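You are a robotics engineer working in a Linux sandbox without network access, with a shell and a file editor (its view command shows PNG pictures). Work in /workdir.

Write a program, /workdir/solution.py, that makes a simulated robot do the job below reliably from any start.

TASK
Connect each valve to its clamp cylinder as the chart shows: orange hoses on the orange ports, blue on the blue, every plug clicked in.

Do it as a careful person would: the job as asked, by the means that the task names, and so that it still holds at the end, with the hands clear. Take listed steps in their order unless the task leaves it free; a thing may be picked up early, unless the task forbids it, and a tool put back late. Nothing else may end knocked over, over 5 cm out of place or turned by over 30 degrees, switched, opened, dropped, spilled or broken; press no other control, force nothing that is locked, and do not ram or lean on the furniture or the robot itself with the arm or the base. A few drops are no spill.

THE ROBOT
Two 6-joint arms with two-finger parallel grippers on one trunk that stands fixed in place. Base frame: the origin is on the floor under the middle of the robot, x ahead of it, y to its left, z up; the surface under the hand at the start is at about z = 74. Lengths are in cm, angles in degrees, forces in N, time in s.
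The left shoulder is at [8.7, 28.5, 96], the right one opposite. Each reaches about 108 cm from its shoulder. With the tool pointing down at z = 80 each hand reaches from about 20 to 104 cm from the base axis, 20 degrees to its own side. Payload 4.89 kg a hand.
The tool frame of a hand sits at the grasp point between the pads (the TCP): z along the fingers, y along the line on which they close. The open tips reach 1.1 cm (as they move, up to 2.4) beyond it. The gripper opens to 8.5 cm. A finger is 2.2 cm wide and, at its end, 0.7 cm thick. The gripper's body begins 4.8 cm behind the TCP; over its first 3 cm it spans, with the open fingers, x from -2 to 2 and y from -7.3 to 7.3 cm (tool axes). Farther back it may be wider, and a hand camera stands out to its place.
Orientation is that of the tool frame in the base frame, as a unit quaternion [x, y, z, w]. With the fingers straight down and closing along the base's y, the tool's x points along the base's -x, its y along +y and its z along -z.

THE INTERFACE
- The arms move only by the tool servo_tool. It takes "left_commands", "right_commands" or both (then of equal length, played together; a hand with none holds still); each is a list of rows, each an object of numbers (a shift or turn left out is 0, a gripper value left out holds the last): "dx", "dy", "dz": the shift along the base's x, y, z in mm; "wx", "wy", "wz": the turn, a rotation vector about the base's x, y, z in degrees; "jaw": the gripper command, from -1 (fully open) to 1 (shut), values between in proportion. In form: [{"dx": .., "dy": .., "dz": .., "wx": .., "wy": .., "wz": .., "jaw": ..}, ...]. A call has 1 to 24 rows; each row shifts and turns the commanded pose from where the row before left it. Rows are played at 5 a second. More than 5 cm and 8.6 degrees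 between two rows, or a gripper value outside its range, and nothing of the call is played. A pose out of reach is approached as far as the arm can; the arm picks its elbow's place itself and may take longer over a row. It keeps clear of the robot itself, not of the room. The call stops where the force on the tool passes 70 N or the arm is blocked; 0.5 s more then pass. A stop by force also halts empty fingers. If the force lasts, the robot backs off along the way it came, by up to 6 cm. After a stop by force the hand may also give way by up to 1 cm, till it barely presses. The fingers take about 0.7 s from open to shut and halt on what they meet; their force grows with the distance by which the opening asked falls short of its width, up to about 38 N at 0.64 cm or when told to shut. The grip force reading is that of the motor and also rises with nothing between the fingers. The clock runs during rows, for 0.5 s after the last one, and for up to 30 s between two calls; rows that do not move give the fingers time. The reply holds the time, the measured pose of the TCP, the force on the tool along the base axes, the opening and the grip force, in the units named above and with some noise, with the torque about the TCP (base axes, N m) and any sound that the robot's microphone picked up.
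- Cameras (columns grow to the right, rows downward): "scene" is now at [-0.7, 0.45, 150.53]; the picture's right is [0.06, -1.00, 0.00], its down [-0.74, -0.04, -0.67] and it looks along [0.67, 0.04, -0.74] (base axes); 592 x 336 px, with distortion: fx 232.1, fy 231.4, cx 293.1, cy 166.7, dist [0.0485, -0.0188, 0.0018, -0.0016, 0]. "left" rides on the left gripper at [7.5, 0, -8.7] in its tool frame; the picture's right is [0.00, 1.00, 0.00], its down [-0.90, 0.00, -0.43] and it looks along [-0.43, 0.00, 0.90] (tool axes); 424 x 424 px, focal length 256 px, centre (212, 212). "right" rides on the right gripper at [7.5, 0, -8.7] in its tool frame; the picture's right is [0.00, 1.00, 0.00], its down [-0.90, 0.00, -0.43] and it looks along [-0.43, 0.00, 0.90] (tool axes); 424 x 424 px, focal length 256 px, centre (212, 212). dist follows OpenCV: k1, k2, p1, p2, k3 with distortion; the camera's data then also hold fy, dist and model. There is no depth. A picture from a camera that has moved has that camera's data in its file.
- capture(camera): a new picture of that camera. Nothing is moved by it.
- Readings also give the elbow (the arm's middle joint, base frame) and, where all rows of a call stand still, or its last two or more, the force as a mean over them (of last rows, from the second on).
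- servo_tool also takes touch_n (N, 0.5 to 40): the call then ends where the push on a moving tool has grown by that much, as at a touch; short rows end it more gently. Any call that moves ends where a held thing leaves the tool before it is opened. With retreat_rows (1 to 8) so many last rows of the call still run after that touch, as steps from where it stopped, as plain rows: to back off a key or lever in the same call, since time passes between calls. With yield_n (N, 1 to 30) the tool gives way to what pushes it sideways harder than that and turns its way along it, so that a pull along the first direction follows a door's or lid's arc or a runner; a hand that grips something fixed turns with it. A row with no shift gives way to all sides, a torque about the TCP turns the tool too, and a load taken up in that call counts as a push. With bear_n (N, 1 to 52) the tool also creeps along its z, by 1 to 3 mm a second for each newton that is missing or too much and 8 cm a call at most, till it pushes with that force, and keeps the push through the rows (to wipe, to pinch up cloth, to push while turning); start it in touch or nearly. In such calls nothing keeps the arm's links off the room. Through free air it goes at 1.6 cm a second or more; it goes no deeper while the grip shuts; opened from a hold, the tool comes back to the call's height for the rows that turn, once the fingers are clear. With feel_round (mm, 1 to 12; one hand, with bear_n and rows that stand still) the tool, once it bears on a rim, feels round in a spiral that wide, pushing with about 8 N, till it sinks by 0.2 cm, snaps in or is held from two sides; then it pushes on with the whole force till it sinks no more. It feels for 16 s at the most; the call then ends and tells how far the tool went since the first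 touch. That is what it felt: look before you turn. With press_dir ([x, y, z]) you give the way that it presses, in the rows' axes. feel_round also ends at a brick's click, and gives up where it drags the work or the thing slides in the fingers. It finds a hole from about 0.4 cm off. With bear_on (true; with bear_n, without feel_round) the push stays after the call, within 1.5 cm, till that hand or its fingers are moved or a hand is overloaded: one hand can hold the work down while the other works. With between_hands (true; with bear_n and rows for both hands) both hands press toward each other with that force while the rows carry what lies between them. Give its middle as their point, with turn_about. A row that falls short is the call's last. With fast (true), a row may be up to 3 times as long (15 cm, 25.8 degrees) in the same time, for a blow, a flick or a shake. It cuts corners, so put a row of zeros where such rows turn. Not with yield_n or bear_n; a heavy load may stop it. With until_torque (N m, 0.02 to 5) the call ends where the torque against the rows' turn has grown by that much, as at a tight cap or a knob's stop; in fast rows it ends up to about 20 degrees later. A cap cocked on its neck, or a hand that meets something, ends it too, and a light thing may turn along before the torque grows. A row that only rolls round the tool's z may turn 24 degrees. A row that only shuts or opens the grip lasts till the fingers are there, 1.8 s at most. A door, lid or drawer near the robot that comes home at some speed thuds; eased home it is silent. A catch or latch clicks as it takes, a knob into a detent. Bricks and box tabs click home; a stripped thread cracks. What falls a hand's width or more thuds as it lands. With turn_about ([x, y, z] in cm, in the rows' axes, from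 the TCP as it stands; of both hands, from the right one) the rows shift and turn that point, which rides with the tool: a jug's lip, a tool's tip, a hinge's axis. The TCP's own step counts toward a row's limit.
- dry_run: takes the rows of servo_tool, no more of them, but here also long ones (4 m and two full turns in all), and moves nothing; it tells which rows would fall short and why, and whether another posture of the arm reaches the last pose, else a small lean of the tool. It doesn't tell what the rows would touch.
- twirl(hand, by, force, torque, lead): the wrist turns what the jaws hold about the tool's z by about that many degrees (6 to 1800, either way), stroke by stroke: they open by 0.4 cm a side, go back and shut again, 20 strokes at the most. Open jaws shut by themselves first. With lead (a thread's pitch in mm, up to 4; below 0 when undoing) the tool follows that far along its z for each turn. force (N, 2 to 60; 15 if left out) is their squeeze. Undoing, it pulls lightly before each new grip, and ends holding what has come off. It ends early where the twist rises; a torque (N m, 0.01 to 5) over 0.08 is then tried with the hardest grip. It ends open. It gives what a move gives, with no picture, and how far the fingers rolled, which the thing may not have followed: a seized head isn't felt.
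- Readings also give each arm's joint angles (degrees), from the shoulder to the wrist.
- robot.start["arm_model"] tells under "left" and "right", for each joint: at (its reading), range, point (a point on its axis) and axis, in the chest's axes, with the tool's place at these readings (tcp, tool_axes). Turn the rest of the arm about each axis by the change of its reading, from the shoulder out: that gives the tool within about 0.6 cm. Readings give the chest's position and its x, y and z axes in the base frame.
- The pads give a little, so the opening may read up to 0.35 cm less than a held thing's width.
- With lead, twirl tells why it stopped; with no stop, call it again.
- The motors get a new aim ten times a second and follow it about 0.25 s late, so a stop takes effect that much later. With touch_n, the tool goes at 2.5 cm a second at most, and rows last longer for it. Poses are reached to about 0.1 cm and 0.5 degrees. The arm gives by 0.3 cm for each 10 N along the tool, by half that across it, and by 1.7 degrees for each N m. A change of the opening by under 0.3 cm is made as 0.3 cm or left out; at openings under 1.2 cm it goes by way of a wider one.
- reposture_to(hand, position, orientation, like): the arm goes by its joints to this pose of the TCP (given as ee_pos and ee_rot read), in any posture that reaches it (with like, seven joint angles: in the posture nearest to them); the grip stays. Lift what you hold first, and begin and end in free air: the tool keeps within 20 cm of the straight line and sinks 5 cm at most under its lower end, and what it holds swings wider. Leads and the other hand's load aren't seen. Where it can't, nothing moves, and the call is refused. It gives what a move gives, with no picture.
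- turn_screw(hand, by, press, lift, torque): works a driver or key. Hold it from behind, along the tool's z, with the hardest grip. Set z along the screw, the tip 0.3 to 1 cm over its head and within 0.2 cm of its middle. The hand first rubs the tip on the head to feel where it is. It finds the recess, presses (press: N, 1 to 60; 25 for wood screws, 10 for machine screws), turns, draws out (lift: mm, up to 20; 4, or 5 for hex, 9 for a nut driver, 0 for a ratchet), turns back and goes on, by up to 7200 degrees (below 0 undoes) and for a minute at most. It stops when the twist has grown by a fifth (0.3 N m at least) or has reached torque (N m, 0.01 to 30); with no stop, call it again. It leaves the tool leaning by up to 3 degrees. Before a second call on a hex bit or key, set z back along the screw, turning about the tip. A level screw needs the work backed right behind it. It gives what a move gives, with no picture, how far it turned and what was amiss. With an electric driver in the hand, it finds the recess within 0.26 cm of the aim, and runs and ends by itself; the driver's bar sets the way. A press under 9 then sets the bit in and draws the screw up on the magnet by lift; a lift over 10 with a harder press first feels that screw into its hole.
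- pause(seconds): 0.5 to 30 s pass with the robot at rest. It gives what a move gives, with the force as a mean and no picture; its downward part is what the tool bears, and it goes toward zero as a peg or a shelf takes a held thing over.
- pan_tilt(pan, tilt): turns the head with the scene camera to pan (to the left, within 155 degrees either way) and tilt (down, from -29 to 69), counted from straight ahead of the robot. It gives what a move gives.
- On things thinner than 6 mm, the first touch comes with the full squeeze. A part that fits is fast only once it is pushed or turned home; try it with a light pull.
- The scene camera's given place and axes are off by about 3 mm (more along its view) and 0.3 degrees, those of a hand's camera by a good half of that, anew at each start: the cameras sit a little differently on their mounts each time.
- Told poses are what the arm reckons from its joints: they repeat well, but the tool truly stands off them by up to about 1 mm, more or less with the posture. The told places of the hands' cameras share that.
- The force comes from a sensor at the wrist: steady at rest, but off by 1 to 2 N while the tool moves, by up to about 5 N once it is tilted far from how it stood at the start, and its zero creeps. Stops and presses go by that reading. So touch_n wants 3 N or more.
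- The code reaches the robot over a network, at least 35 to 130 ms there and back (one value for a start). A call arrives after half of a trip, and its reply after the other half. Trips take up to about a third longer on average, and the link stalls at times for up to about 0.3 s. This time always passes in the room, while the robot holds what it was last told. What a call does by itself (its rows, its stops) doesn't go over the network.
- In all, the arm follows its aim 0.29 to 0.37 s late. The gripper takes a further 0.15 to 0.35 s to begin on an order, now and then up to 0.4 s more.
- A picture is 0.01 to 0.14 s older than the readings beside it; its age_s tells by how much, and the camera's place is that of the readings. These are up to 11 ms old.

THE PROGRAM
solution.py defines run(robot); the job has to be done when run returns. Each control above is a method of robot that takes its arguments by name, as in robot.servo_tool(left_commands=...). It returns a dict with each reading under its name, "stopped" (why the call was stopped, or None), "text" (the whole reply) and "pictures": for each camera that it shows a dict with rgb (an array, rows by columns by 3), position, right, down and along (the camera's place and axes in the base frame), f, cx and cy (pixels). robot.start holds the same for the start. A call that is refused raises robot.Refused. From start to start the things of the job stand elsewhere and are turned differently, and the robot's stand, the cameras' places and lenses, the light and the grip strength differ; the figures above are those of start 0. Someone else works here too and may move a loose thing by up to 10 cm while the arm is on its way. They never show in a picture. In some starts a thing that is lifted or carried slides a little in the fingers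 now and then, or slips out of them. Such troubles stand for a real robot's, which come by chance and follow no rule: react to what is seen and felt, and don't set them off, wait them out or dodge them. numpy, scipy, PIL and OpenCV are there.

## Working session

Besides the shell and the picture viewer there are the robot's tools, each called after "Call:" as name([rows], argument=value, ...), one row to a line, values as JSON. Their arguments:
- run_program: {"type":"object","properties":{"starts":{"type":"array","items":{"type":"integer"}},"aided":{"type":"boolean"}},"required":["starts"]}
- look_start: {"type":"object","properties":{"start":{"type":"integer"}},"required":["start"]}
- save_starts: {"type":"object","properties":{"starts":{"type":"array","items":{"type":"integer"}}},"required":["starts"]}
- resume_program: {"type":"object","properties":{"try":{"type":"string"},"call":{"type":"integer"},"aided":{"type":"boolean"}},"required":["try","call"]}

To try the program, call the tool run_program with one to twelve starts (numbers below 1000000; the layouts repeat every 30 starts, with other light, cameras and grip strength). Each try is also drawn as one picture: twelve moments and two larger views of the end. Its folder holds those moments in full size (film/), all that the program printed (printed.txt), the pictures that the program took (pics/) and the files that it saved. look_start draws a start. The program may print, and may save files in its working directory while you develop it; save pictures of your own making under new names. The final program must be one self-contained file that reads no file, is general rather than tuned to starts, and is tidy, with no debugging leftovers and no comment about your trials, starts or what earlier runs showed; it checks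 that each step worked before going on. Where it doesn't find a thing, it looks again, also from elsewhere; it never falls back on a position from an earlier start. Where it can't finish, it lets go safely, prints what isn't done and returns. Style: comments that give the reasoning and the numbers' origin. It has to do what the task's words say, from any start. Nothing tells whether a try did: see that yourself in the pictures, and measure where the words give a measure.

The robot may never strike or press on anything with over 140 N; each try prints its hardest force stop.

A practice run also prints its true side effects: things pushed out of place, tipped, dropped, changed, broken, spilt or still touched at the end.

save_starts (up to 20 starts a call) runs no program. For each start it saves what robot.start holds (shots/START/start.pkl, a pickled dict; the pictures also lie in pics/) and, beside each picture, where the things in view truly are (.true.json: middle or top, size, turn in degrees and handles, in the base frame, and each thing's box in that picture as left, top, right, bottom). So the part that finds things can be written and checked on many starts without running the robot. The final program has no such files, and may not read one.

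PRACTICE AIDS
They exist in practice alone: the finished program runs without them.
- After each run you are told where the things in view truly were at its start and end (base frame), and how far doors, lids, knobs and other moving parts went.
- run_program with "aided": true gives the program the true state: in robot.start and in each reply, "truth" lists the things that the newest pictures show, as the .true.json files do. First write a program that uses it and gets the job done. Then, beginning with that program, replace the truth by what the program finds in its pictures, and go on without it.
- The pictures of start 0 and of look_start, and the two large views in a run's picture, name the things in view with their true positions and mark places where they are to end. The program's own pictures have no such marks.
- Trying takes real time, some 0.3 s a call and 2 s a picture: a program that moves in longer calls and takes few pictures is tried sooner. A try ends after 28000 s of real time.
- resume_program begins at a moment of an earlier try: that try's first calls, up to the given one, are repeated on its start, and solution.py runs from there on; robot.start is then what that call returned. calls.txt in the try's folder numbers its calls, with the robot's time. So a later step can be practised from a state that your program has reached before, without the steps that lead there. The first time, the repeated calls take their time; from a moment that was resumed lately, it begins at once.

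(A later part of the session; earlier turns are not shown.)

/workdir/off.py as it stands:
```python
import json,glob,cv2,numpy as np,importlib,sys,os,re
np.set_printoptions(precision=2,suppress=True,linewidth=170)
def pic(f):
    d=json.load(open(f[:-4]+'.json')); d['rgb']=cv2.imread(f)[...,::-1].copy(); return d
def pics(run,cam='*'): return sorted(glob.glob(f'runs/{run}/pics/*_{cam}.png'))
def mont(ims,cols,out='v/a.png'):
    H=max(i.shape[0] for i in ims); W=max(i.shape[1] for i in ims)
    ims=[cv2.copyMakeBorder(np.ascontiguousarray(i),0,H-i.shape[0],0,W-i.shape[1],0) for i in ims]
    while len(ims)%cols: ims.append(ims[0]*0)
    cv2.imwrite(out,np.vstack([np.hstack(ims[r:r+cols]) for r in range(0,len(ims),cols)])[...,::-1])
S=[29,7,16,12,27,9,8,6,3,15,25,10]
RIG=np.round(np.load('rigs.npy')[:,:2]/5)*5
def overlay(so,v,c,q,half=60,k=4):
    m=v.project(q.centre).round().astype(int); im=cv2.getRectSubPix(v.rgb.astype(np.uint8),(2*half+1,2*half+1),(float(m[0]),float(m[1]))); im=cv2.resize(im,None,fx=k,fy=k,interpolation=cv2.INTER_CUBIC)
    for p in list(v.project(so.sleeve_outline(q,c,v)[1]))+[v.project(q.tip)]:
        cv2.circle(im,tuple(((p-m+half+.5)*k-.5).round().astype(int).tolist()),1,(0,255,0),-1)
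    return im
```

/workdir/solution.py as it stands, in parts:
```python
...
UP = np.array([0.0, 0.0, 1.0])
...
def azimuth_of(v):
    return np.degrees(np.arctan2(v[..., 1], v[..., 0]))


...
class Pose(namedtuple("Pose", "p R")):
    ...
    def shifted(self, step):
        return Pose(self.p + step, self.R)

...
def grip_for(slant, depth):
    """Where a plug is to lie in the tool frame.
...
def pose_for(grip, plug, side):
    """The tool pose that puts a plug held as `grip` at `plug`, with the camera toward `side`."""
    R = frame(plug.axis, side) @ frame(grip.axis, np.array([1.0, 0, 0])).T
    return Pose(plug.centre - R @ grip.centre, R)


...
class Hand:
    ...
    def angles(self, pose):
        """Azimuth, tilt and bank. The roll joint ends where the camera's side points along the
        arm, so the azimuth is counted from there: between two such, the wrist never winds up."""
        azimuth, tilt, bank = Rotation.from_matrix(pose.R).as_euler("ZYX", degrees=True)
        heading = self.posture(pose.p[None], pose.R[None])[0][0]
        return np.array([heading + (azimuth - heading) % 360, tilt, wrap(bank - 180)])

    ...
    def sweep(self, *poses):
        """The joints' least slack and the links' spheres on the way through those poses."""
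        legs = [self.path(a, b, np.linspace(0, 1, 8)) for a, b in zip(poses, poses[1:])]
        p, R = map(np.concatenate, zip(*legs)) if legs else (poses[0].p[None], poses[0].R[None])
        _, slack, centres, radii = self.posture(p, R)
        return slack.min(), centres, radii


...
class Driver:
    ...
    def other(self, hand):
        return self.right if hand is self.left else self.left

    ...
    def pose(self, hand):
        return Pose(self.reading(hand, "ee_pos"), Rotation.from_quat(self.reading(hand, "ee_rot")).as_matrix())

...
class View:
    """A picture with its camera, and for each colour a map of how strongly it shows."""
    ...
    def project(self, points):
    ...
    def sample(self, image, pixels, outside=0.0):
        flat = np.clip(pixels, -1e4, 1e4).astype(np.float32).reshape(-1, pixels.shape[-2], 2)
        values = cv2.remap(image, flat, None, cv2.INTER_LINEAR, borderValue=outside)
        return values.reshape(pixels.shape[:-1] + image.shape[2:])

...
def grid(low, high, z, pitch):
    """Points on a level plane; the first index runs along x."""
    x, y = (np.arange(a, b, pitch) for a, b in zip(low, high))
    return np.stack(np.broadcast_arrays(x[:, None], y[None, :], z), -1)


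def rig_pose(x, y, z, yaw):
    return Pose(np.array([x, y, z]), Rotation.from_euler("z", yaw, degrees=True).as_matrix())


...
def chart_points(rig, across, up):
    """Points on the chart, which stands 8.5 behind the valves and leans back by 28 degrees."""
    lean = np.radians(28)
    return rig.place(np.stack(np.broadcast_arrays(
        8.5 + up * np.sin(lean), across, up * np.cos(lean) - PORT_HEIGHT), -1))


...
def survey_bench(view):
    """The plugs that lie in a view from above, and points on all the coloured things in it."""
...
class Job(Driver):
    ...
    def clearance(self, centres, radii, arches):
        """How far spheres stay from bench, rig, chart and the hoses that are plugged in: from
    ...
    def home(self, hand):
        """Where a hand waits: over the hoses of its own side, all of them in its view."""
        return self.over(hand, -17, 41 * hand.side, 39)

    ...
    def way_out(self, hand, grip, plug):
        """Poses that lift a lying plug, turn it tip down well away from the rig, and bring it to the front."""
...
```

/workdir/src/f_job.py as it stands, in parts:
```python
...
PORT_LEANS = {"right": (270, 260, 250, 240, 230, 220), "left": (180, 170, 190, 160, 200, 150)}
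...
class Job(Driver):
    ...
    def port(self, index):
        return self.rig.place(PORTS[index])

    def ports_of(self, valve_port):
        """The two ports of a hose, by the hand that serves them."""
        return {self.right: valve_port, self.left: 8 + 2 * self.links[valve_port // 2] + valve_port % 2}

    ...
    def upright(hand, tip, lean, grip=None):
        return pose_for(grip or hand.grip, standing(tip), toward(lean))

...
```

```bash
cd /workdir; cat src/f_job.py
```

```text
# ---------------------------------------------------------------- the job
# The hoses go on from the left-most valve port to the right-most. The right hand plugs the valve's
# end and leans to the right, over ports that are still free; the left hand plugs the cylinder's end
# and leans toward the robot, where no hose runs. Azimuths from the rig's x, the best first:
PORT_LEANS = {"right": (270, 260, 250, 240, 230, 220), "left": (180, 170, 190, 160, 200, 150)}
ARCH_TOP = TABLE + 25            # a hose of 36 cm between two ports stands no higher
CARRY = TABLE + 18               # a plug's tip at this height lets the other hang clear of the rig
STAND = TABLE + 4                # and at this height it stands the other on the bench
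SPAN = 7.5                       # how far aside the other plug hangs
MARGIN = 1.0                     # kept round the spheres that stand for the arm


def box_distance(points, low, high):
    return np.linalg.norm(np.maximum(np.maximum(low - points, points - high), 0), axis=-1)


class Job(Driver):
    def __init__(self, robot):
        super().__init__(robot)
        self.rig = None
        self.links = None        # for each valve its cylinder
        self.seated = set()      # ports whose plug has clicked in
        self.clutter = {}        # for each place surveyed, points on the hoses that lay there

    # ------------------------------------------------------------ room to move
    def port(self, index):
        return self.rig.place(PORTS[index])

    def ports_of(self, valve_port):
        """The two ports of a hose, by the hand that serves them."""
        return {self.right: valve_port, self.left: 8 + 2 * self.links[valve_port // 2] + valve_port % 2}

    def clearance(self, centres, radii, arches):
        """How far spheres stay from bench, rig, chart and the hoses that are plugged in: from
        their whole arches, or only from the stiff first few cm over the ports."""
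        local = self.rig.local(centres)
        lean = Rotation.from_euler("y", 28, degrees=True).as_matrix()
        gaps = [centres[..., 2] - TABLE, box_distance(local, RIG_LOW, RIG_HIGH),
                box_distance((local - (8.5, 0, -PORT_HEIGHT)) @ lean, (0, -30, 0), (10, 30, 29))]
        gaps += [box_distance(local, PORTS[k] - (0.5, 0.5, 0), PORTS[k] + (0.5, 0.5, 5)) for k in self.seated]
        if arches and self.seated:
            ends = PORTS[list(self.seated)]
            gaps.append(box_distance(local, ends.min(0), np.r_[ends.max(0)[:2], ARCH_TOP - self.rig.p[2]]))
        return (np.min(gaps, 0) - radii).min()

    def can_go(self, routes, arches=True):
        """Whether {hand: poses} can be gone through; two routes are gone in step."""
        spheres = []
        for hand, poses in routes.items():
            slack, centres, radii = hand.sweep(*poses)
            if slack < 0 or self.clearance(centres, radii, arches) < MARGIN:
                return False
            spheres.append((centres, radii))
        if len(spheres) < 2:
            return True
        (a, ra), (b, rb) = spheres
        return (np.linalg.norm(a[:, :, None] - b[:, None], axis=-1) - ra[:, None] - rb).min() > MARGIN

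    def over(self, hand, x, y, height):
        """The hand with its camera looking straight down on that place of the rig's frame."""
        return camera_pose(self.rig.place((x, y, 0)) + (TABLE + height - self.rig.p[2]) * UP,
                           -90 * hand.side, -CAMERA_TILT)

    def home(self, hand):
        """Where a hand waits: over the hoses of its own side, all of them in its view."""
        return self.over(hand, -17, 41 * hand.side, 39)

    def go_home(self, hands):
        low = {hand: self.pose(hand).at_height(ARCH_TOP) for hand in hands if self.pose(hand).p[2] < ARCH_TOP - 3}
        if low:
            self.move(low)
        self.move({hand: self.home(hand) for hand in hands})

    @staticmethod
    def upright(hand, tip, lean, grip=None):
        return pose_for(grip or hand.grip, standing(tip), toward(lean))

    # ------------------------------------------------------------ rig and chart
    def find_rig(self):
        self.rig = spot_rig(View(self.robot.start["pictures"]["scene"]))
        for pan, tilt in ((0, 45), (20, 50), (-20, 50), (0, 60)):
            if self.rig is None:
                self.move({hand: camera_pose((55, 55 * hand.side, 115), -90 * hand.side, -CAMERA_TILT)
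                           for hand in self.hands})
                self.note(self.robot.pan_tilt(pan=pan, tilt=tilt))
                self.rig = spot_rig(self.picture("scene"))
        if self.rig is None:
            raise Trouble("the rig was not found")
        self.go_home(self.hands)
        found = [self.measure_rig(hand) for hand in (self.right, self.left)]
        self.rig = rig_pose(*np.mean([rig.p for rig in found], 0), np.mean([azimuth_of(rig.R[:, 0]) for rig in found]))

    def measure_rig(self, hand):
        """The rig's pose as a hand's camera sees it. That camera's told place is worst along its view;
        seen from straight above, the error shows as one of the ports' height, and is taken off."""
        for x, y, height in ((-12, 7, 31), (-16, 12, 34), (-8, 12, 28)):
            self.move({hand: self.over(hand, x, y * hand.side, height)})
            view = self.look(hand)
            rough = spot_rig(view)
            if rough is not None:
                rig, seen = fit_rig(view, rough, 0.5, 1.0, (5, 3, 2))
                if np.sum(seen > 0.6) >= 8:
                    hand.lens_shift += rig.p[2] - TABLE - PORT_HEIGHT
                    if hand is self.right:
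                        self.go_home([hand])
                    return rig.at_height(TABLE + PORT_HEIGHT)
        raise Trouble("the rig's ports could not be made out")

    def find_links(self):
        for spot in ((-20, 0, 24), (-26, 7, 26), (-26, -7, 26), (-16, 0, 22)):
            # The camera looks level, so that the chart lies in the half of the picture that has no fingers.
            self.move({self.left: camera_pose(self.rig.place(spot), azimuth_of(self.rig.R[:, 0]) + 180, 62)})
            self.links = read_chart(self.look(self.left), self.rig)
            if self.links is not None:
                print("The chart shows", ", ".join(f"V{v + 1} to C{c + 1}" for v, c in enumerate(self.links)))
                return self.go_home([self.left])
        raise Trouble("the chart could not be read")

    # ------------------------------------------------------------ taking a plug
    def take(self, hand, colour, guess, aim, side, way_in, opening):
        """Measures a plug and grips it as near as can be to `aim`, with the camera toward `side`.
        The hand comes in along `way_in` (tool frame)."""
        def ready(plug):
            pose = pose_for(aim, plug, side)
            return Pose(pose.place(way_in), pose.R)

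        # Two pictures from 7 cm apart, without a turn between them, give its distance and its lean.
        front = ready(guess)
        away = np.sign(dot(front.R[:, 1], front.p - self.pose(self.other(hand)).p)) * front.R[:, 1]
        self.move({hand: front.shifted(7 * away + UP)}, jaw=opening)
        views = [self.look(hand)]
        plug = self.plug_near(views[0], colour, guess, 3.0)
        self.move({hand: ready(plug)})
        views.append(self.look(hand))
        plug = self.plug_near(views[1], colour, plug, 1.5)
        plug = fit_plug(views, colour, plug, 0.5, 15, (8, 4, 2, 2))
        if plug is None:
            raise Trouble("the plug did not lie still")
        pose = pose_for(aim, plug, side)
        # The pads' lowest corner keeps 0.1 over the bench, whose height is known better than the plug's.
        lowest = pose.place([(x * PAD_HALF, y * opening / 2, PAD_END) for x, y in product((1, -1), repeat=2)])[:, 2].min()
        pose = pose.shifted(max(0, TABLE + 0.1 - lowest) * UP)
        self.move({hand: Pose(pose.place(0.6 * np.array(way_in)), pose.R)})
        self.move({hand: pose}, step=0.6, touch_n=10)
        grip = plug.seen_from(self.pose(hand))
        self.open_to([hand], 0)
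        if not self.holds(hand):
            raise Trouble("the fingers shut on no plug")
        # The pads bring the plug into their middle plane and leave it as it was within that plane.
        hand.grip = Plug(grip.centre * (1, 0, 1), unit(grip.axis * (1, 0, 1)))

    def holds(self, hand):
        return abs(self.reading(hand, "finger_gap") - 2 * SLEEVE_RADIUS) < 0.3

    @staticmethod
    def plug_near(view, colour, guess, within):
        """The plug that a view shows about where it is guessed to be."""
        axes = LEVEL_AXES if guess.axis[2] > -0.5 else HANGING_AXES
        spotted = spot_plugs(view, colour, guess.centre[2], axes[angle_between(axes, guess.axis) < 40])
        for plug in sorted(spotted, key=lambda plug: np.linalg.norm(plug.centre - guess.centre)):
            plug = fit_plug([view], colour, plug, (0.5, 0.5, 0.1), (8, 3) if axes is LEVEL_AXES else 8)
            if plug is not None and np.linalg.norm(plug.centre - guess.centre) < within:
                return plug
        raise Trouble("the plug is not where it was")

    # ------------------------------------------------------------ from the bench
    def survey(self):
        loose = []
        for hand in self.hands:
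            found, self.clutter[hand.name] = survey_bench(self.look(hand))
            loose += found
        return loose

    def way_out(self, hand, grip, plug):
        """Poses that lift a lying plug, turn it tip down well away from the rig, and bring it to the front."""
        x, y, _ = self.rig.local(plug.tip)
        flank = np.sign(y) * max(abs(y), 32) if x > -32 else y
        tip, front = (self.rig.place((along, flank, CARRY - self.rig.p[2])) for along in (np.clip(x, -34, -8), -34))
        lean = azimuth_of(plug.axis)
        lifted = pose_for(grip, plug, UP).shifted(7 * UP - 3 * plug.axis)
        return [lifted, self.upright(hand, tip, lean, grip), self.upright(hand, front, 180, grip)]

    def choose(self, loose, colour, ports):
        """The best plug to start a hose with, the hand to take it, and how."""
        options = []
        for item, hand, slant in product(loose, self.hands, (36, 42, 48)):
            if item.colour == colour:
                twist = min(abs(layout.twist) for layout in self.layouts(hand, item.side, ports))
                cost = (4 * (not item.whole) - item.covers + 4 * max(0, 2.4 - item.room) + (twist / 200) ** 2
                        + (slant - 36) / 12 + 2 * (hand.side * self.rig.local(item.plug.centre)[1] < 0))
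                options.append((cost, len(options), item, hand, slant))
        for _, _, item, hand, slant in sorted(options):
            # A plug's axis is 0.8 over the bench and the pads' corner 0.1.
            grip = grip_for(slant, SLEEVE_RADIUS - 0.1)
            pose = pose_for(grip, item.plug, UP)
            route = [self.home(hand), pose.shifted(12 * UP), pose] + self.way_out(hand, grip, item.plug)
            if self.can_go({hand: route, self.other(hand): [self.home(self.other(hand))]}):
                return item, hand, grip
        return None

    def pick(self, colour, ports):
        """Takes a hose of that colour by one plug; gives the hand and the side to which the hose bends."""
        choice = self.choose(self.survey(), colour, ports)
        if choice is None:
            raise Trouble(f"no {COLOUR_NAMES[colour]} hose can be taken")
        item, hand, grip = choice
        pose = pose_for(grip, item.plug, UP)
        # A finger is 0.7 thick and has to come down between this plug and what lies beside it.
        opening = np.clip(2 * (item.room - 0.9), 2.2, 3.2)
        self.take(hand, colour, item.plug, grip, UP, 4 * UP @ pose.R, opening)
        for pose in self.way_out(hand, hand.grip, hand.grip.carried_by(self.pose(hand))):
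            self.move({hand: pose})
        return hand, item.side

    # ------------------------------------------------------------ from hand to hand
    def layouts(self, holder, side, ports):
        """Ways to hand the free plug over: the holder's lean, the free plug's bearing from the held
        one, the taker's lean, and how far the hose will be twisted once it is on its ports."""
        last_bearing = azimuth_of(self.port(ports[self.left]) - self.port(ports[self.right])) % 360
        last_leans = PORT_LEANS["left"][0] + PORT_LEANS["right"][0]
        for across, turn in product((180, 135, 90, 45, 0), (0, 90, -90, 45, -45)):
            # `across` leads from the right hand's plug to the left hand's.
            bearing = across if holder is self.right else across + 180
            leans = {holder: (bearing + 90 * side) % 360, self.other(holder): (bearing + turn) % 360}
            if 180 <= leans[self.right] <= 315 and 45 <= leans[self.left] <= 180:
                twist = last_leans - sum(leans.values()) - 2 * (last_bearing - across)
                yield Layout(leans[holder], bearing, leans[self.other(holder)], twist)

    def free_spots(self):
        """Places on the bench before the rig to stand a plug on, the best first."""
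        hoses = cKDTree(np.vstack(list(self.clutter.values()) + [self.rig.p])[:, :2])
        spots = [(x, y, -PORT_HEIGHT) for x in (-33, -37, -41) for y in (0, 5, -5, 10, -10)]
        return sorted((self.rig.place(spot) for spot in spots), key=lambda spot: (
            0.1 * np.linalg.norm(spot - self.rig.place((-33, 0, -PORT_HEIGHT))) - min(hoses.query(spot[:2])[0], 10)))

    def plan_hand_over(self, holder, side, ports):
        taker = self.other(holder)
        for layout in sorted(self.layouts(holder, side, ports), key=lambda layout: abs(layout.twist)):
            for spot in self.free_spots():
                held = self.upright(holder, spot - (SPAN + 2) * toward(layout.bearing) + (STAND - TABLE) * UP,
                                    layout.holder_lean)
                taking = self.upright(taker, spot, layout.taker_lean, STANDING_GRIP)
                if self.can_go({holder: [held], taker: [taking.backed(6), taking]}):
                    return layout, held
        raise Trouble("there is no room to hand the hose over")

    def hand_over(self, holder, side, colour, ports):
        """Stands the free plug on the bench, which stops its swing, and takes it with the other hand."""
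        taker = self.other(holder)
        for _ in range(3):
            layout, held = self.plan_hand_over(holder, side, ports)
            above = held.shifted(2 * toward(layout.bearing) + (CARRY - STAND) * UP)
            self.move({holder: above})
            self.move({holder: above.shifted((STAND - CARRY) * UP)}, step=2.0)
            self.move({holder: held}, step=1.0)
            tip = holder.grip.carried_by(self.pose(holder)).tip
            plug = self.plug_near(self.look(holder), colour, standing(tip + (TABLE - tip[2]) * UP), 14)
            if dot(plug.centre - tip, toward(layout.bearing)) > 0:
                self.take(taker, colour, plug, STANDING_GRIP, toward(layout.taker_lean), (0, 0, -5), 4.0)
                return
            side = -side
            self.move({holder: above})
        raise Trouble("the free plug would not stand where it was needed")

    # ------------------------------------------------------------ onto the ports
    def plan_ports(self, ports, height):
        """Poses that hold both plugs that high over their ports."""
        yaw = azimuth_of(self.rig.R[:, 0])
        choices = [[self.upright(hand, self.port(ports[hand]) + height * UP, yaw + lean)
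                    for lean in PORT_LEANS[hand.name]] for hand in self.hands]
        for picks in sorted(product(*(range(len(poses)) for poses in choices)), key=sum):
            poses = {hand: options[k] for hand, options, k in zip(self.hands, choices, picks)}
            if self.can_go({hand: [pose, pose.shifted(-4 * UP)] for hand, pose in poses.items()}, arches=False):
                return poses
        raise Trouble("the ports are out of reach")

    def bring_to_ports(self, ports):
        crossing = (ARCH_TOP + 2 if self.seated else CARRY) - self.rig.p[2]
        high, low = self.plan_ports(ports, crossing), self.plan_ports(ports, 2.5)
        self.move({hand: self.pose(hand).shifted((self.rig.p[2] + crossing - hand.grip.carried_by(self.pose(hand)).tip[2]) * UP)
                   for hand in self.hands})
        self.move(high)
        self.move(low, step=2.5)

    def depth(self, hand, port):
        return port[2] - hand.grip.carried_by(self.pose(hand)).tip[2]

    def clicked(self):
        clicks, self.sounds = [s for s in self.sounds if "snap" in s or "click" in s], []
        return bool(clicks)

    def plug_in(self, hand, index):
        """Pushes the held plug into a port, from just above it, till it clicks."""
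        view = self.look(hand)
        rig, seen = fit_rig(view, self.rig, 0.2, 0.05, (5, 3, 2))
        port = rig.place(PORTS[index]) if seen[index] > 0.3 else self.port(index)
        start = self.upright(hand, port + 0.4 * UP, hand.angles(self.pose(hand))[0])
        self.move({hand: start}, step=1.0)
        self.sounds = []
        self.play({hand: [{"dz": -2.0}] * 8}, touch_n=8)
        if self.depth(hand, port) < 0.4:
            self.play({hand: [{}] * 10}, bear_n=30, press_dir=[0, 0, -1], feel_round=4)
        else:
            self.play({hand: [{"dz": -1.5}] * 16}, touch_n=30)
        if not self.clicked():
            tip = (self.pose(hand).R @ hand.grip.tip).tolist()
            rows = [{axis: turn} for axis in ("wx", "wy") for turn in (1.5, 1.5, -1.5, -1.5, -1.5, -1.5, 1.5, 1.5)]
            self.play({hand: rows}, bear_n=30, press_dir=[0, 0, -1], turn_about=tip)
            if not self.clicked():
                raise Trouble("the plug did not click in")
        self.seated.add(index)

    def let_go(self):
        self.open_to(self.hands, 3.0)
        for hand in self.hands:
            hand.grip = None
        self.move({hand: self.pose(hand).backed(4) for hand in self.hands}, step=1.5)
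        self.move({hand: self.pose(hand).backed((ARCH_TOP + 3 - self.pose(hand).p[2]) / -self.pose(hand).R[2, 2])
                   for hand in self.hands}, step=3.0)
        self.move({hand: self.home(hand) for hand in self.hands}, jaw=OPEN)

    def connect(self, valve_port):
        colour, ports = valve_port % 2, self.ports_of(valve_port)
        holder, side = self.pick(colour, ports)
        self.hand_over(holder, side, colour, ports)
        self.bring_to_ports(ports)
        for hand in self.hands:
            self.plug_in(hand, ports[hand])
        self.let_go()


Layout = namedtuple("Layout", "holder_lean bearing taker_lean twist")
STANDING_GRIP = grip_for(40, 1.25)


def run(robot):
    job = Job(robot)
    job.find_rig()
    job.find_links()
    for valve_port in range(8):
        job.connect(valve_port)
```

```bash
cd /workdir; ls runs; ls runs/013_start7 runs/013_start7/pics; python - <<'E'
from off import *
ims=[pic(pics(f'013_start{s}',h)[1])['rgb'] for s in (7,12,27,29) for h in ('left','right')]
mont(ims,4)
E
```

```text
003_start0
004_start0
005_start0
006_start0
007_start0
008_start0
009_start0
010_start0
011_start0
012_start1
012_start2
012_start3
012_start4
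013_start10
013_start12
013_start15
013_start16
013_start25
013_start27
013_start29
013_start3
013_start6
013_start7
013_start8
013_start9
runs/013_start7:
calls.txt
film
film.png
pics
printed.txt
solution.py

runs/013_start7/pics:
000_left.json
000_left.png
000_right.json
000_right.png
000_scene.json
000_scene.png
002_left.json
002_left.png
003_right.json
003_right.png
004_scene.json
004_scene.png
007_left.json
007_left.png
009_left.json
009_left.png
011_left.json
011_left.png
018_right.json
018_right.png
021_right.json
021_right.png
```

View /workdir/v/a.png

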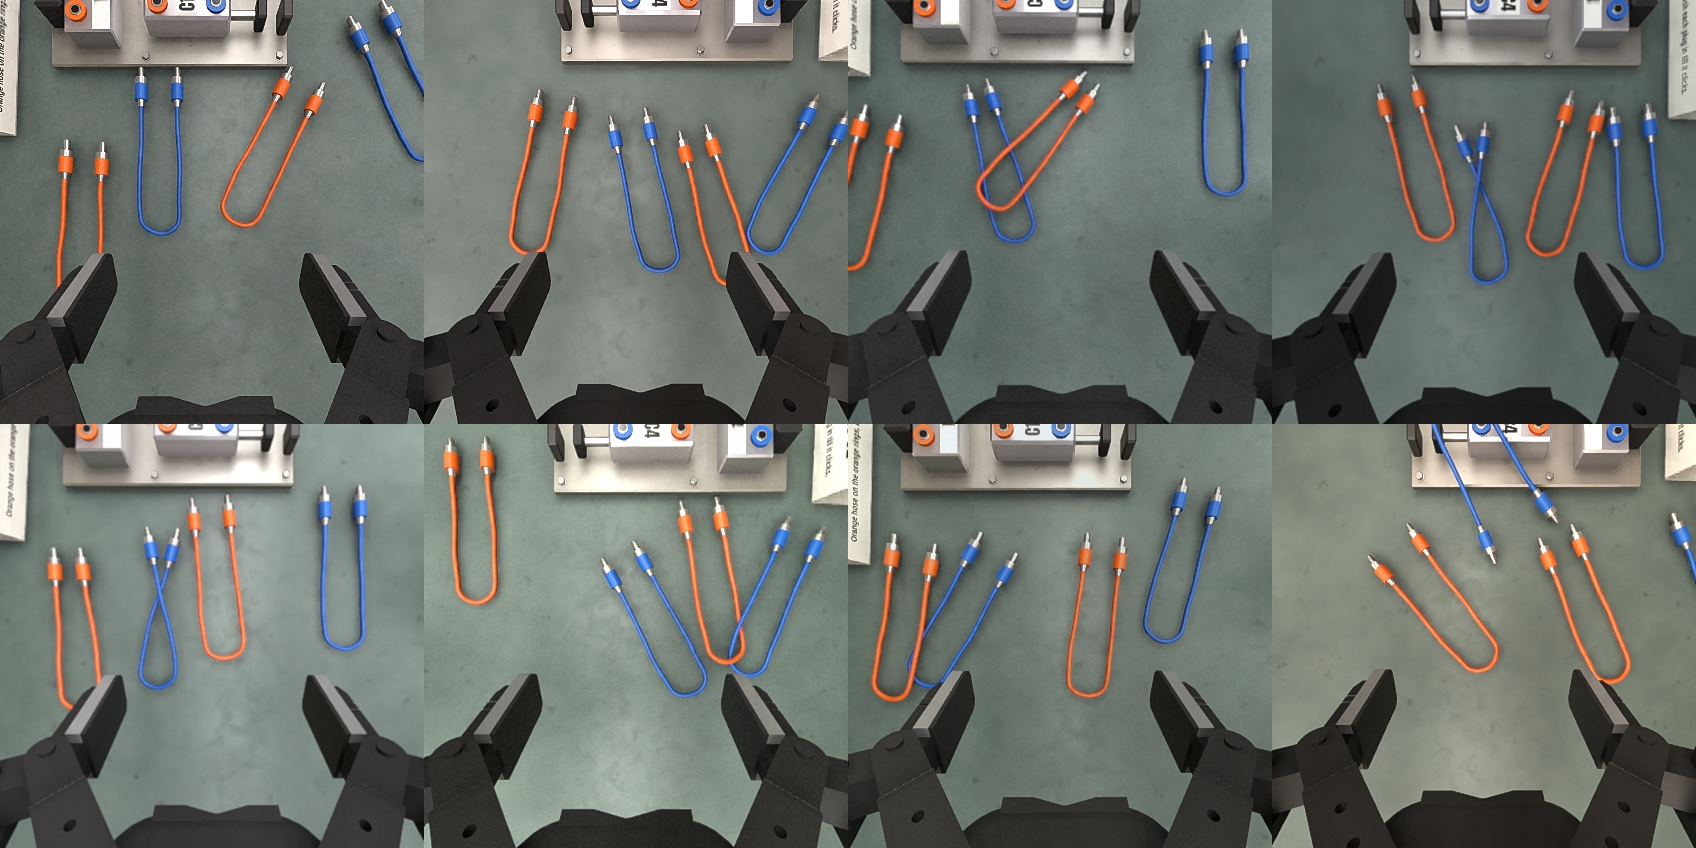

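View /workdir/start0/pics/000_scene.png

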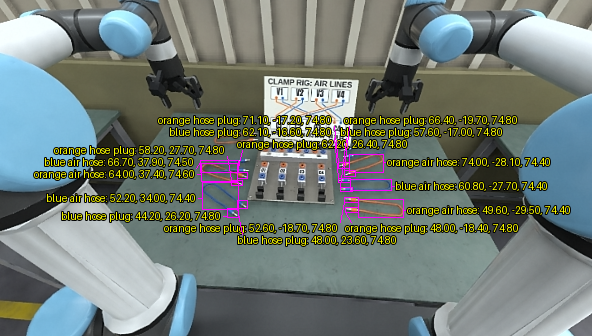

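```bash
cd /workdir; cat > t9.py <<'E'
from off import *
import pickle,time
from solution import *
class Fake:
    def __init__(s,k): s.start=pickle.load(open(f'shots/{k}/start.pkl','rb'))
def why(j,hand,route):
    o=[]
    for i,(a,b) in enumerate(zip(route,route[1:])):
        sl,c,r=hand.sweep(a,b); cl=j.clearance(c,r,True)
        oh=j.other(hand); _,c2,r2=oh.sweep(j.home(oh))
        aa=(np.linalg.norm(c[:,:,None]-c2[:,None],axis=-1)-r[:,None]-r2).min()
        if sl<0 or cl<1 or aa<1: o.append(f'leg{i} sl{sl:.0f} cl{cl:.1f} aa{aa:.1f}')
    return o
if __name__=='__main__':
  for s in (12,27,3,29):
    j=Job(Fake(s)); j.rig=rig_pose(*RIG[s],79,0); j.links=(2,0,3,1); loose=[]
    print(s,RIG[s])
    for h in j.hands:
        f,j.clutter[h.name]=survey_bench(View(pic(pics(f'013_start{s}',h.name)[1])))
        for l in f:
            g=grip_for(36,.7); pose=pose_for(g,l.plug,UP)
            route=[j.home(h),pose.shifted(12*UP),pose]+j.way_out(h,g,l.plug)
            print('  ',h.name,l.plug.centre,round(float(azimuth_of(l.plug.axis))),l.room.round(1),why(j,h,route),[h.angles(p).round() for p in route[2:]] if why(j,h,route) else '')
E
python t9.py
```

```text
12 [ 75. -10.]
   left [58.46 10.19 74.79] -134 1.8 [] 
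   left [56.47 12.12 74.79] -126 1.9 [] 
   left [85.69 15.33 74.8 ] -106 1.2 ['leg0 sl20 cl-0.4 aa52.7', 'leg1 sl20 cl-2.2 aa61.0', 'leg2 sl20 cl-2.2 aa63.5', 'leg3 sl21 cl-0.7 aa44.7'] [array([254., -54.,   0.]), array([254., -54.,   0.]), array([254.,  36.,   0.]), array([180.,  36.,   0.])]
   left [81.2  16.61 74.8 ] -106 1.2 ['leg1 sl21 cl-2.1 aa59.3', 'leg2 sl21 cl-2.1 aa61.9'] [array([254., -54.,   0.]), array([254., -54.,   0.]), array([254.,  36.,  -0.]), array([180.,  36.,   0.])]
   left [35.97  5.5  74.77] -90 3.7 [] 
   left [40.59  5.68 74.77] -89 3.8 [] 
   left [68.22 11.91 74.78] -73 2.1 [] 
   left [71.1  12.77 74.78] -80 2.0 [] 
   right [ 51.34 -31.56  74.78] 106 3.8 ['leg4 sl-3 cl18.7 aa33.7'] [array([106., -54.,   0.]), array([106., -54.,   0.]), array([106.,  36.,   0.]), array([180.,  36.,   0.])]
   right [ 46.87 -32.77  74.78] 106 3.8 ['leg4 sl-3 cl20.1 aa33.7'] [array([106., -54.,   0.]), array([106., -54.,   0.]), array([106.,  36.,   0.]), array([180.,  36.,   0.])]
   right [ 70.26 -33.33  74.78] 74 3.4 ['leg4 sl-3 cl18.3 aa33.7'] [array([ 74., -54.,   0.]), array([ 74., -54.,   0.]), array([74., 36.,  0.]), array([180.,  36.,   0.])]
   right [ 74.23 -34.66  74.78] 77 1.3 ['leg4 sl-3 cl18.3 aa33.7'] [array([ 77., -55.,   0.]), array([ 77., -55.,   0.]), array([77., 36.,  0.]), array([180.,  36.,   0.])]
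   right [ 81.31 -35.03  74.79] 97 1.2 ['leg1 sl23 cl-1.7 aa63.9', 'leg2 sl23 cl-1.7 aa65.0', 'leg4 sl-3 cl18.3 aa33.7'] [array([ 97., -54.,   0.]), array([ 97., -54.,   0.]), array([97., 36.,  0.]), array([180.,  36.,   0.])]
   right [ 76.72 -35.58  74.79] 97 1.3 ['leg4 sl-3 cl18.3 aa33.7'] [array([ 97., -55.,   0.]), array([ 97., -55.,   0.]), array([97., 36.,  0.]), array([180.,  36.,   0.])]
   right [ 59.58 -37.38  74.79] 84 1.2 ['leg4 sl-3 cl18.3 aa33.7'] [array([ 84., -54.,   0.]), array([ 84., -54.,   0.]), array([84., 36.,  0.]), array([180.,  36.,   0.])]
   right [ 57.28 -37.9   74.79] 112 1.2 ['leg4 sl-3 cl18.5 aa33.7'] [array([112., -55.,   0.]), array([112., -55.,   0.]), array([112.,  36.,   0.]), array([180.,  36.,   0.])]
27 [75. 10.]
   left [58.19 31.53 74.78] -84 3.8 ['leg4 sl-3 cl18.3 aa33.7'] [array([276., -54.,   0.]), array([276., -54.,   0.]), array([276.,  36.,   0.]), array([180.,  36.,   0.])]
   left [62.77 32.01 74.78] -85 2.3 ['leg4 sl-3 cl18.3 aa33.7'] [array([275., -55.,   0.]), array([275., -55.,   0.]), array([275.,  36.,   0.]), array([180.,  36.,   0.])]
   left [80.88 38.45 74.8 ] -87 2.5 ['leg4 sl-3 cl18.3 aa33.7'] [array([273., -54.,   0.]), array([273., -54.,   0.]), array([273.,  36.,   0.]), array([180.,  36.,   0.])]
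   left [77.22 38.49 74.79] -82 2.7 ['leg4 sl-3 cl18.3 aa33.7'] [array([278., -54.,   0.]), array([278., -54.,   0.]), array([278.,  36.,   0.]), array([180.,  36.,   0.])]
   left [41.14 30.24 74.78] -90 3.8 [] 
   left [45.76 30.38 74.77] -89 3.9 ['leg4 sl-3 cl18.9 aa33.7'] [array([271., -54.,   0.]), array([271., -54.,   0.]), array([271.,  36.,   0.]), array([180.,  36.,   0.])]
   left [68.33 35.67 74.78] -79 1.4 ['leg4 sl-3 cl18.3 aa33.7'] [array([281., -54.,   0.]), array([281., -54.,   0.]), array([281.,  36.,   0.]), array([180.,  36.,   0.])]
   left [65.78 35.99 74.79] -105 1.5 ['leg4 sl-3 cl18.4 aa33.7'] [array([255., -54.,   0.]), array([255., -54.,   0.]), array([255.,  36.,   0.]), array([180.,  36.,   0.])]
   right [41.   -2.7  74.77] 93 3.8 [] 
   right [36.37 -2.88 74.77] 93 3.6 [] 
   right [ 71.58 -10.6   74.79] 102 3.7 [] 
   right [ 66.95 -11.08  74.79] 102 3.8 [] 
   right [ 79.24 -12.91  74.77] 68 3.8 [] 
   right [ 83.61 -14.23  74.77] 66 3.5 ['leg1 sl21 cl-1.4 aa56.1', 'leg2 sl20 cl-1.4 aa58.2'] [array([ 66., -54.,   0.]), array([ 66., -54.,   0.]), array([66., 36.,  0.]), array([180.,  36.,   0.])]
   right [ 61.65 -15.96  74.79] 119 3.9 [] 
   right [ 57.56 -18.14  74.79] 118 3.9 [] 
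3 [75. -5.]
   left [58.1  16.4  74.79] -75 1.6 [] 
   left [55.28 16.49 74.79] -105 1.5 [] 
   left [82.03 21.37 74.8 ] -90 1.2 ['leg1 sl17 cl-1.3 aa58.8', 'leg2 sl17 cl-1.3 aa61.4'] [array([270., -55.,   0.]), array([270., -55.,   0.]), array([270.,  36.,   0.]), array([180.,  36.,   0.])]
   left [77.33 21.33 74.8 ] -89 1.2 [] 
   left [40.72 10.2  74.78] -79 3.7 [] 
   left [45.27 11.18 74.78] -80 3.9 [] 
   left [70.71 14.84 74.78] -91 3.0 [] 
   left [66.91 15.22 74.78] -87 3.1 [] 
   right [ 51.03 -27.71  74.79] 99 3.8 ['leg4 sl-3 cl18.5 aa42.7'] [array([ 99., -54.,   0.]), array([ 99., -54.,   0.]), array([99., 36.,  0.]), array([180.,  36.,   0.])]
   right [ 46.48 -28.43  74.79] 100 3.8 ['leg4 sl-3 cl19.6 aa42.7'] [array([100., -54.,   0.]), array([100., -54.,   0.]), array([100.,  36.,   0.]), array([180.,  36.,   0.])]
   right [ 72.23 -28.55  74.79] 95 2.5 ['leg4 sl-3 cl18.3 aa42.7'] [array([ 95., -55.,   0.]), array([ 95., -55.,   0.]), array([95., 36.,  0.]), array([180.,  36.,   0.])]
   right [ 67.63 -28.99  74.79] 96 3.3 ['leg4 sl-3 cl18.3 aa42.7'] [array([ 96., -54.,   0.]), array([ 96., -54.,   0.]), array([96., 36.,  0.]), array([180.,  36.,   0.])]
   right [ 75.67 -31.2   74.79] 88 2.5 ['leg4 sl-3 cl18.3 aa42.7'] [array([ 88., -55.,   0.]), array([ 88., -55.,   0.]), array([88., 36.,  0.]), array([180.,  36.,   0.])]
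   right [ 80.31 -31.36  74.79] 87 3.6 ['leg1 sl18 cl0.1 aa60.9', 'leg2 sl18 cl0.1 aa63.8', 'leg4 sl-3 cl18.3 aa42.7'] [array([ 87., -55.,   0.]), array([ 87., -55.,   0.]), array([87., 36.,  0.]), array([180.,  36.,   0.])]
   right [ 59.   -32.26  74.79] 84 3.8 ['leg4 sl-3 cl18.3 aa42.7'] [array([ 84., -54.,   0.]), array([ 84., -54.,   0.]), array([84., 36.,  0.]), array([180.,  36.,   0.])]
   right [ 63.58 -32.76  74.79] 85 3.8 ['leg4 sl-3 cl18.3 aa42.7'] [array([ 85., -54.,   0.]), array([ 85., -54.,   0.]), array([85., 36.,  0.]), array([180.,  36.,   0.])]
29 [85.  5.]
   left [66.1  30.67 74.79] -97 3.8 [] 
   left [91.29 30.76 74.8 ] -97 1.2 ['leg1 sl13 cl-1.7 aa66.7', 'leg2 sl11 cl-1.7 aa68.9'] [array([263., -53.,  -0.]), array([263., -53.,  -0.]), array([263.,  36.,   0.]), array([180.,  36.,   0.])]
   left [61.53 31.25 74.79] -97 3.8 [] 
   left [86.2  31.95 74.8 ] -101 1.2 [] 
   left [53.87 23.48 74.77] -106 3.8 [] 
   left [49.43 24.64 74.77] -106 3.7 [] 
   left [81.11 30.17 74.79] -119 3.3 [] 
   left [76.58 32.85 74.79] -120 4.5 [] 
   right [ 61.16 -19.42  74.78] 125 5.0 [] 
   right [ 81.89 -19.83  74.8 ] 112 3.5 [] 
   right [ 77.7 -21.6  74.8] 113 3.7 [] 
   right [ 56.41 -23.34  74.79] 132 5.0 [] 
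   right [ 77.26 -14.27  74.79] -54 5.0 ['leg1 sl18 cl-2.2 aa36.8', 'leg2 sl18 cl-2.2 aa36.0'] [array([306., -53.,   0.]), array([306., -53.,   0.]), array([306.,  36.,   0.]), array([180.,  36.,   0.])]
   right [ 95.02 -18.4   74.79] 113 1.2 ['leg0 sl-15 cl-0.1 aa57.1', 'leg1 sl-15 cl-3.1 aa68.1', 'leg2 sl-15 cl-3.1 aa70.6', 'leg3 sl-15 cl-2.2 aa46.7'] [array([113., -54.,   0.]), array([113., -54.,   0.]), array([113.,  36.,   0.]), array([180.,  36.,   0.])]
   right [ 69.61 -19.08  74.78] -67 5.0 ['leg1 sl17 cl-2.0 aa39.5', 'leg2 sl17 cl-2.0 aa38.4'] [array([293., -54.,   0.]), array([293., -54.,   0.]), array([293.,  36.,   0.]), array([180.,  36.,   0.])]
```

```bash
cd /workdir; ls shots/7 shots/7/pics; python - <<'E'
import json,glob
for s in (7,12,27,29):
    for f in glob.glob(f'shots/{s}/**/*scene*.true.json',recursive=True):
        d=json.load(open(f))
        for t in (d if isinstance(d,list) else d.get('things',d)):
            if 'plug' not in str(t.get('name')) and 'hose' not in str(t.get('name')): print(s,t)
E
cat > t10.py <<'E'
from t9 import *
for s in (7,12,27):
    j=Job(Fake(s)); j.rig=rig_pose(*RIG[s],79,0); j.links=(2,0,3,1); print(s,RIG[s])
    for k in range(8):
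        ports=j.ports_of(k); o=''
        for g in (36,48):
          for h in j.hands: h.grip=grip_for(g,.7)
          for ht in((22 if k else 13),2.5,-1.4):
            P={h:j.upright(h,j.port(ports[h])+ht*UP,PORT_LEANS[h.name][0]) for h in j.hands}
            R=[h.sweep(P[h]) for h in j.hands]
            (_,a,ra),(_,b,rb)=R
            aa=(np.linalg.norm(a[:,:,None]-b[:,None],axis=-1)-ra[:,None]-rb)[0]
            o+=' | sl %3d %3d cl %4.1f %4.1f aa %4.1f'%(R[0][0],R[1][0],j.clearance(R[0][1],R[0][2],False),j.clearance(R[1][1],R[1][2],False),aa.min())+'%d,%d'%np.unravel_index(aa.argmin(),aa.shape)
          o+='\n   '
        if k in (0,1,2,4,7): print(k,o)
        j.seated|=set(ports.values())
E
python t10.py
```

```text
shots/7:
pics
start.pkl

shots/7/pics:
000_left.json
000_left.png
000_left.true.json
000_right.json
000_right.png
000_right.true.json
000_scene.json
000_scene.png
000_scene.true.json
7 [90. -0.]
0  | sl  54 -15 cl 17.9 14.2 aa -1.32,9 | sl  54 -15 cl  7.4  7.4 aa -1.32,9 | sl  54 -15 cl  3.5  3.5 aa -1.32,9
    | sl  48  -9 cl 15.4 13.8 aa -1.52,9 | sl  48   4 cl  4.9  4.9 aa -1.52,9 | sl  48   5 cl  1.0  1.0 aa -1.52,9
   
1  | sl  52 -15 cl 24.6 18.4 aa  3.42,9 | sl  52   2 cl  7.9  7.0 aa  3.42,9 | sl  52   4 cl  4.0  3.5 aa  3.42,9
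    | sl  46 -15 cl 24.2 18.0 aa  5.02,9 | sl  46  14 cl  6.5  4.9 aa  5.02,9 | sl  46  14 cl  3.3  1.0 aa  5.02,9
   
2  | sl  61 -15 cl 25.2 18.4 aa  7.24,3 | sl  61  12 cl  7.4  6.6 aa  7.24,3 | sl  61  14 cl  3.5  3.5 aa  7.24,3
    | sl  58  -1 cl 24.4 18.0 aa  8.44,3 | sl  58  20 cl  4.9  4.9 aa  8.44,3 | sl  58  21 cl  1.0  1.0 aa  8.44,3
   
4  | sl  34  -5 cl 22.8 18.4 aa  1.16,9 | sl  45  24 cl  4.6  5.1 aa  1.16,9 | sl  46  25 cl  2.4  3.1 aa  1.16,9
    | sl  43  12 cl 21.5 18.0 aa  2.82,9 | sl  45  22 cl  3.8  4.8 aa  2.82,9 | sl  45  22 cl  1.0  1.0 aa  2.82,9
   
7  | sl  56  11 cl 23.0 18.4 aa 19.14,3 | sl  56  33 cl  5.1  6.2 aa 19.14,3 | sl  56  34 cl  3.1  4.2 aa 19.14,3
    | sl  51  19 cl 22.4 18.0 aa 20.34,3 | sl  51  22 cl  5.1  6.2 aa 20.34,3 | sl  51  22 cl  3.3  3.7 aa 20.34,3
   
12 [ 75. -10.]
0  | sl  47  34 cl 17.9 14.2 aa -1.12,9 | sl  47  34 cl  7.4  7.4 aa -1.12,9 | sl  47  34 cl  3.5  3.5 aa -1.12,9
    | sl  39  22 cl 15.4 13.8 aa -1.62,9 | sl  39  22 cl  4.9  4.9 aa -1.62,9 | sl  39  22 cl  1.0  1.0 aa -1.62,9
   
1  | sl  45  34 cl 24.6 18.4 aa  3.32,9 | sl  45  34 cl  7.9  7.0 aa  3.32,9 | sl  45  34 cl  4.0  3.5 aa  3.32,9
    | sl  36  22 cl 24.2 18.0 aa  4.62,9 | sl  36  22 cl  6.5  4.9 aa  4.62,9 | sl  36  22 cl  3.3  1.0 aa  4.62,9
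   
2  | sl  53  34 cl 25.2 18.4 aa  7.24,3 | sl  49  34 cl  7.4  6.6 aa  7.24,3 | sl  49  34 cl  3.5  3.5 aa  7.24,3
    | sl  47  22 cl 24.4 18.0 aa  8.44,3 | sl  46  22 cl  4.9  4.9 aa  8.44,3 | sl  46  22 cl  1.0  1.0 aa  8.44,3
   
4  | sl  41  34 cl 22.8 18.4 aa  0.97,9 | sl  45  34 cl  4.6  5.1 aa  0.97,9 | sl  45  34 cl  2.4  3.1 aa  0.97,9
    | sl  36  22 cl 21.5 18.0 aa  2.72,9 | sl  36  22 cl  3.8  4.8 aa  2.72,9 | sl  36  22 cl  1.0  1.0 aa  2.72,9
   
7  | sl  48  34 cl 23.0 18.4 aa 18.68,12 | sl  48  34 cl  5.1  6.2 aa 19.14,3 | sl  48  34 cl  3.1  4.2 aa 19.14,3
    | sl  40  23 cl 22.4 18.0 aa 18.68,12 | sl  40  23 cl  5.1  6.2 aa 20.34,3 | sl  40  23 cl  3.3  3.7 aa 20.34,3
   
27 [75. 10.]
0  | sl  48  28 cl 17.9 14.2 aa -1.52,9 | sl  45  33 cl  7.4  7.4 aa -1.52,9 | sl  45  34 cl  3.5  3.5 aa -1.52,9
    | sl  43  27 cl 15.4 13.8 aa -0.72,9 | sl  41  27 cl  4.9  4.9 aa -0.72,9 | sl  42  27 cl  1.0  1.0 aa -0.72,9
   
1  | sl  46  25 cl 24.6 18.4 aa  3.92,9 | sl  36  37 cl  7.9  7.0 aa  3.92,9 | sl  36  37 cl  4.0  3.5 aa  3.92,9
    | sl  40  26 cl 24.2 18.0 aa  5.94,9 | sl  33  26 cl  6.5  4.9 aa  5.94,9 | sl  34  26 cl  3.3  1.0 aa  5.94,9
   
2  | sl  41  32 cl 25.2 18.4 aa  7.24,3 | sl  31  36 cl  7.4  6.6 aa  7.24,3 | sl  30  36 cl  3.5  3.5 aa  7.24,3
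    | sl  33  25 cl 24.4 18.0 aa  8.44,3 | sl  27  25 cl  4.9  4.9 aa  8.44,3 | sl  27  25 cl  1.0  1.0 aa  8.44,3
   
4  | sl  51  35 cl 22.8 18.4 aa  1.76,9 | sl  51  35 cl  4.6  5.1 aa  1.76,9 | sl  51  35 cl  2.4  3.1 aa  1.76,9
    | sl  45  23 cl 21.5 18.0 aa  3.52,9 | sl  45  23 cl  3.8  4.8 aa  3.52,9 | sl  45  23 cl  1.0  1.0 aa  3.52,9
   
7  | sl  39  34 cl 23.0 18.4 aa 19.14,3 | sl  28  34 cl  5.1  6.2 aa 19.14,3 | sl  28  34 cl  3.1  4.2 aa 19.14,3
    | sl  32  22 cl 22.4 18.0 aa 20.34,3 | sl  24  22 cl  5.1  6.2 aa 20.34,3 | sl  25  22 cl  3.3  3.7 aa 20.34,3
   
```

```bash
cd /workdir; python - <<'E'
from off import *
from solution import *
print(np.round(np.load('rigs.npy')[:,:2]/5).astype(int).tolist())
ims=[]
for s in (7,12,27,29):
    v=View(pic(pics(f'013_start{s}','left')[2])); rig=rig_pose(*RIG[s],79,0)
    flat=grid((-3,-35),(34,35),0,0.125)
    im=v.sample(v.rgb,v.project(chart_points(rig,flat[...,1],flat[...,0]))).astype(np.uint8)[::-1,::-1].copy()
    for y in range(-30,31,10): cv2.line(im,(int((35-y)*8),0),(int((35-y)*8),10),(255,0,0))
    ims.append(im)
mont(ims,2)
E
```

```text
[[15, 1], [16, -1], [16, 0], [15, -1], [17, -1], [17, 0], [16, 0], [18, 0], [16, -2], [16, 2], [15, -1], [16, 1], [15, -2], [17, 0], [16, 1], [15, -1], [18, 0], [16, 0], [17, 0], [17, 1], [16, 1], [16, 0], [16, 0], [17, -1], [16, 1], [16, 0], [15, 0], [15, 2], [15, 0], [17, 1]]
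```

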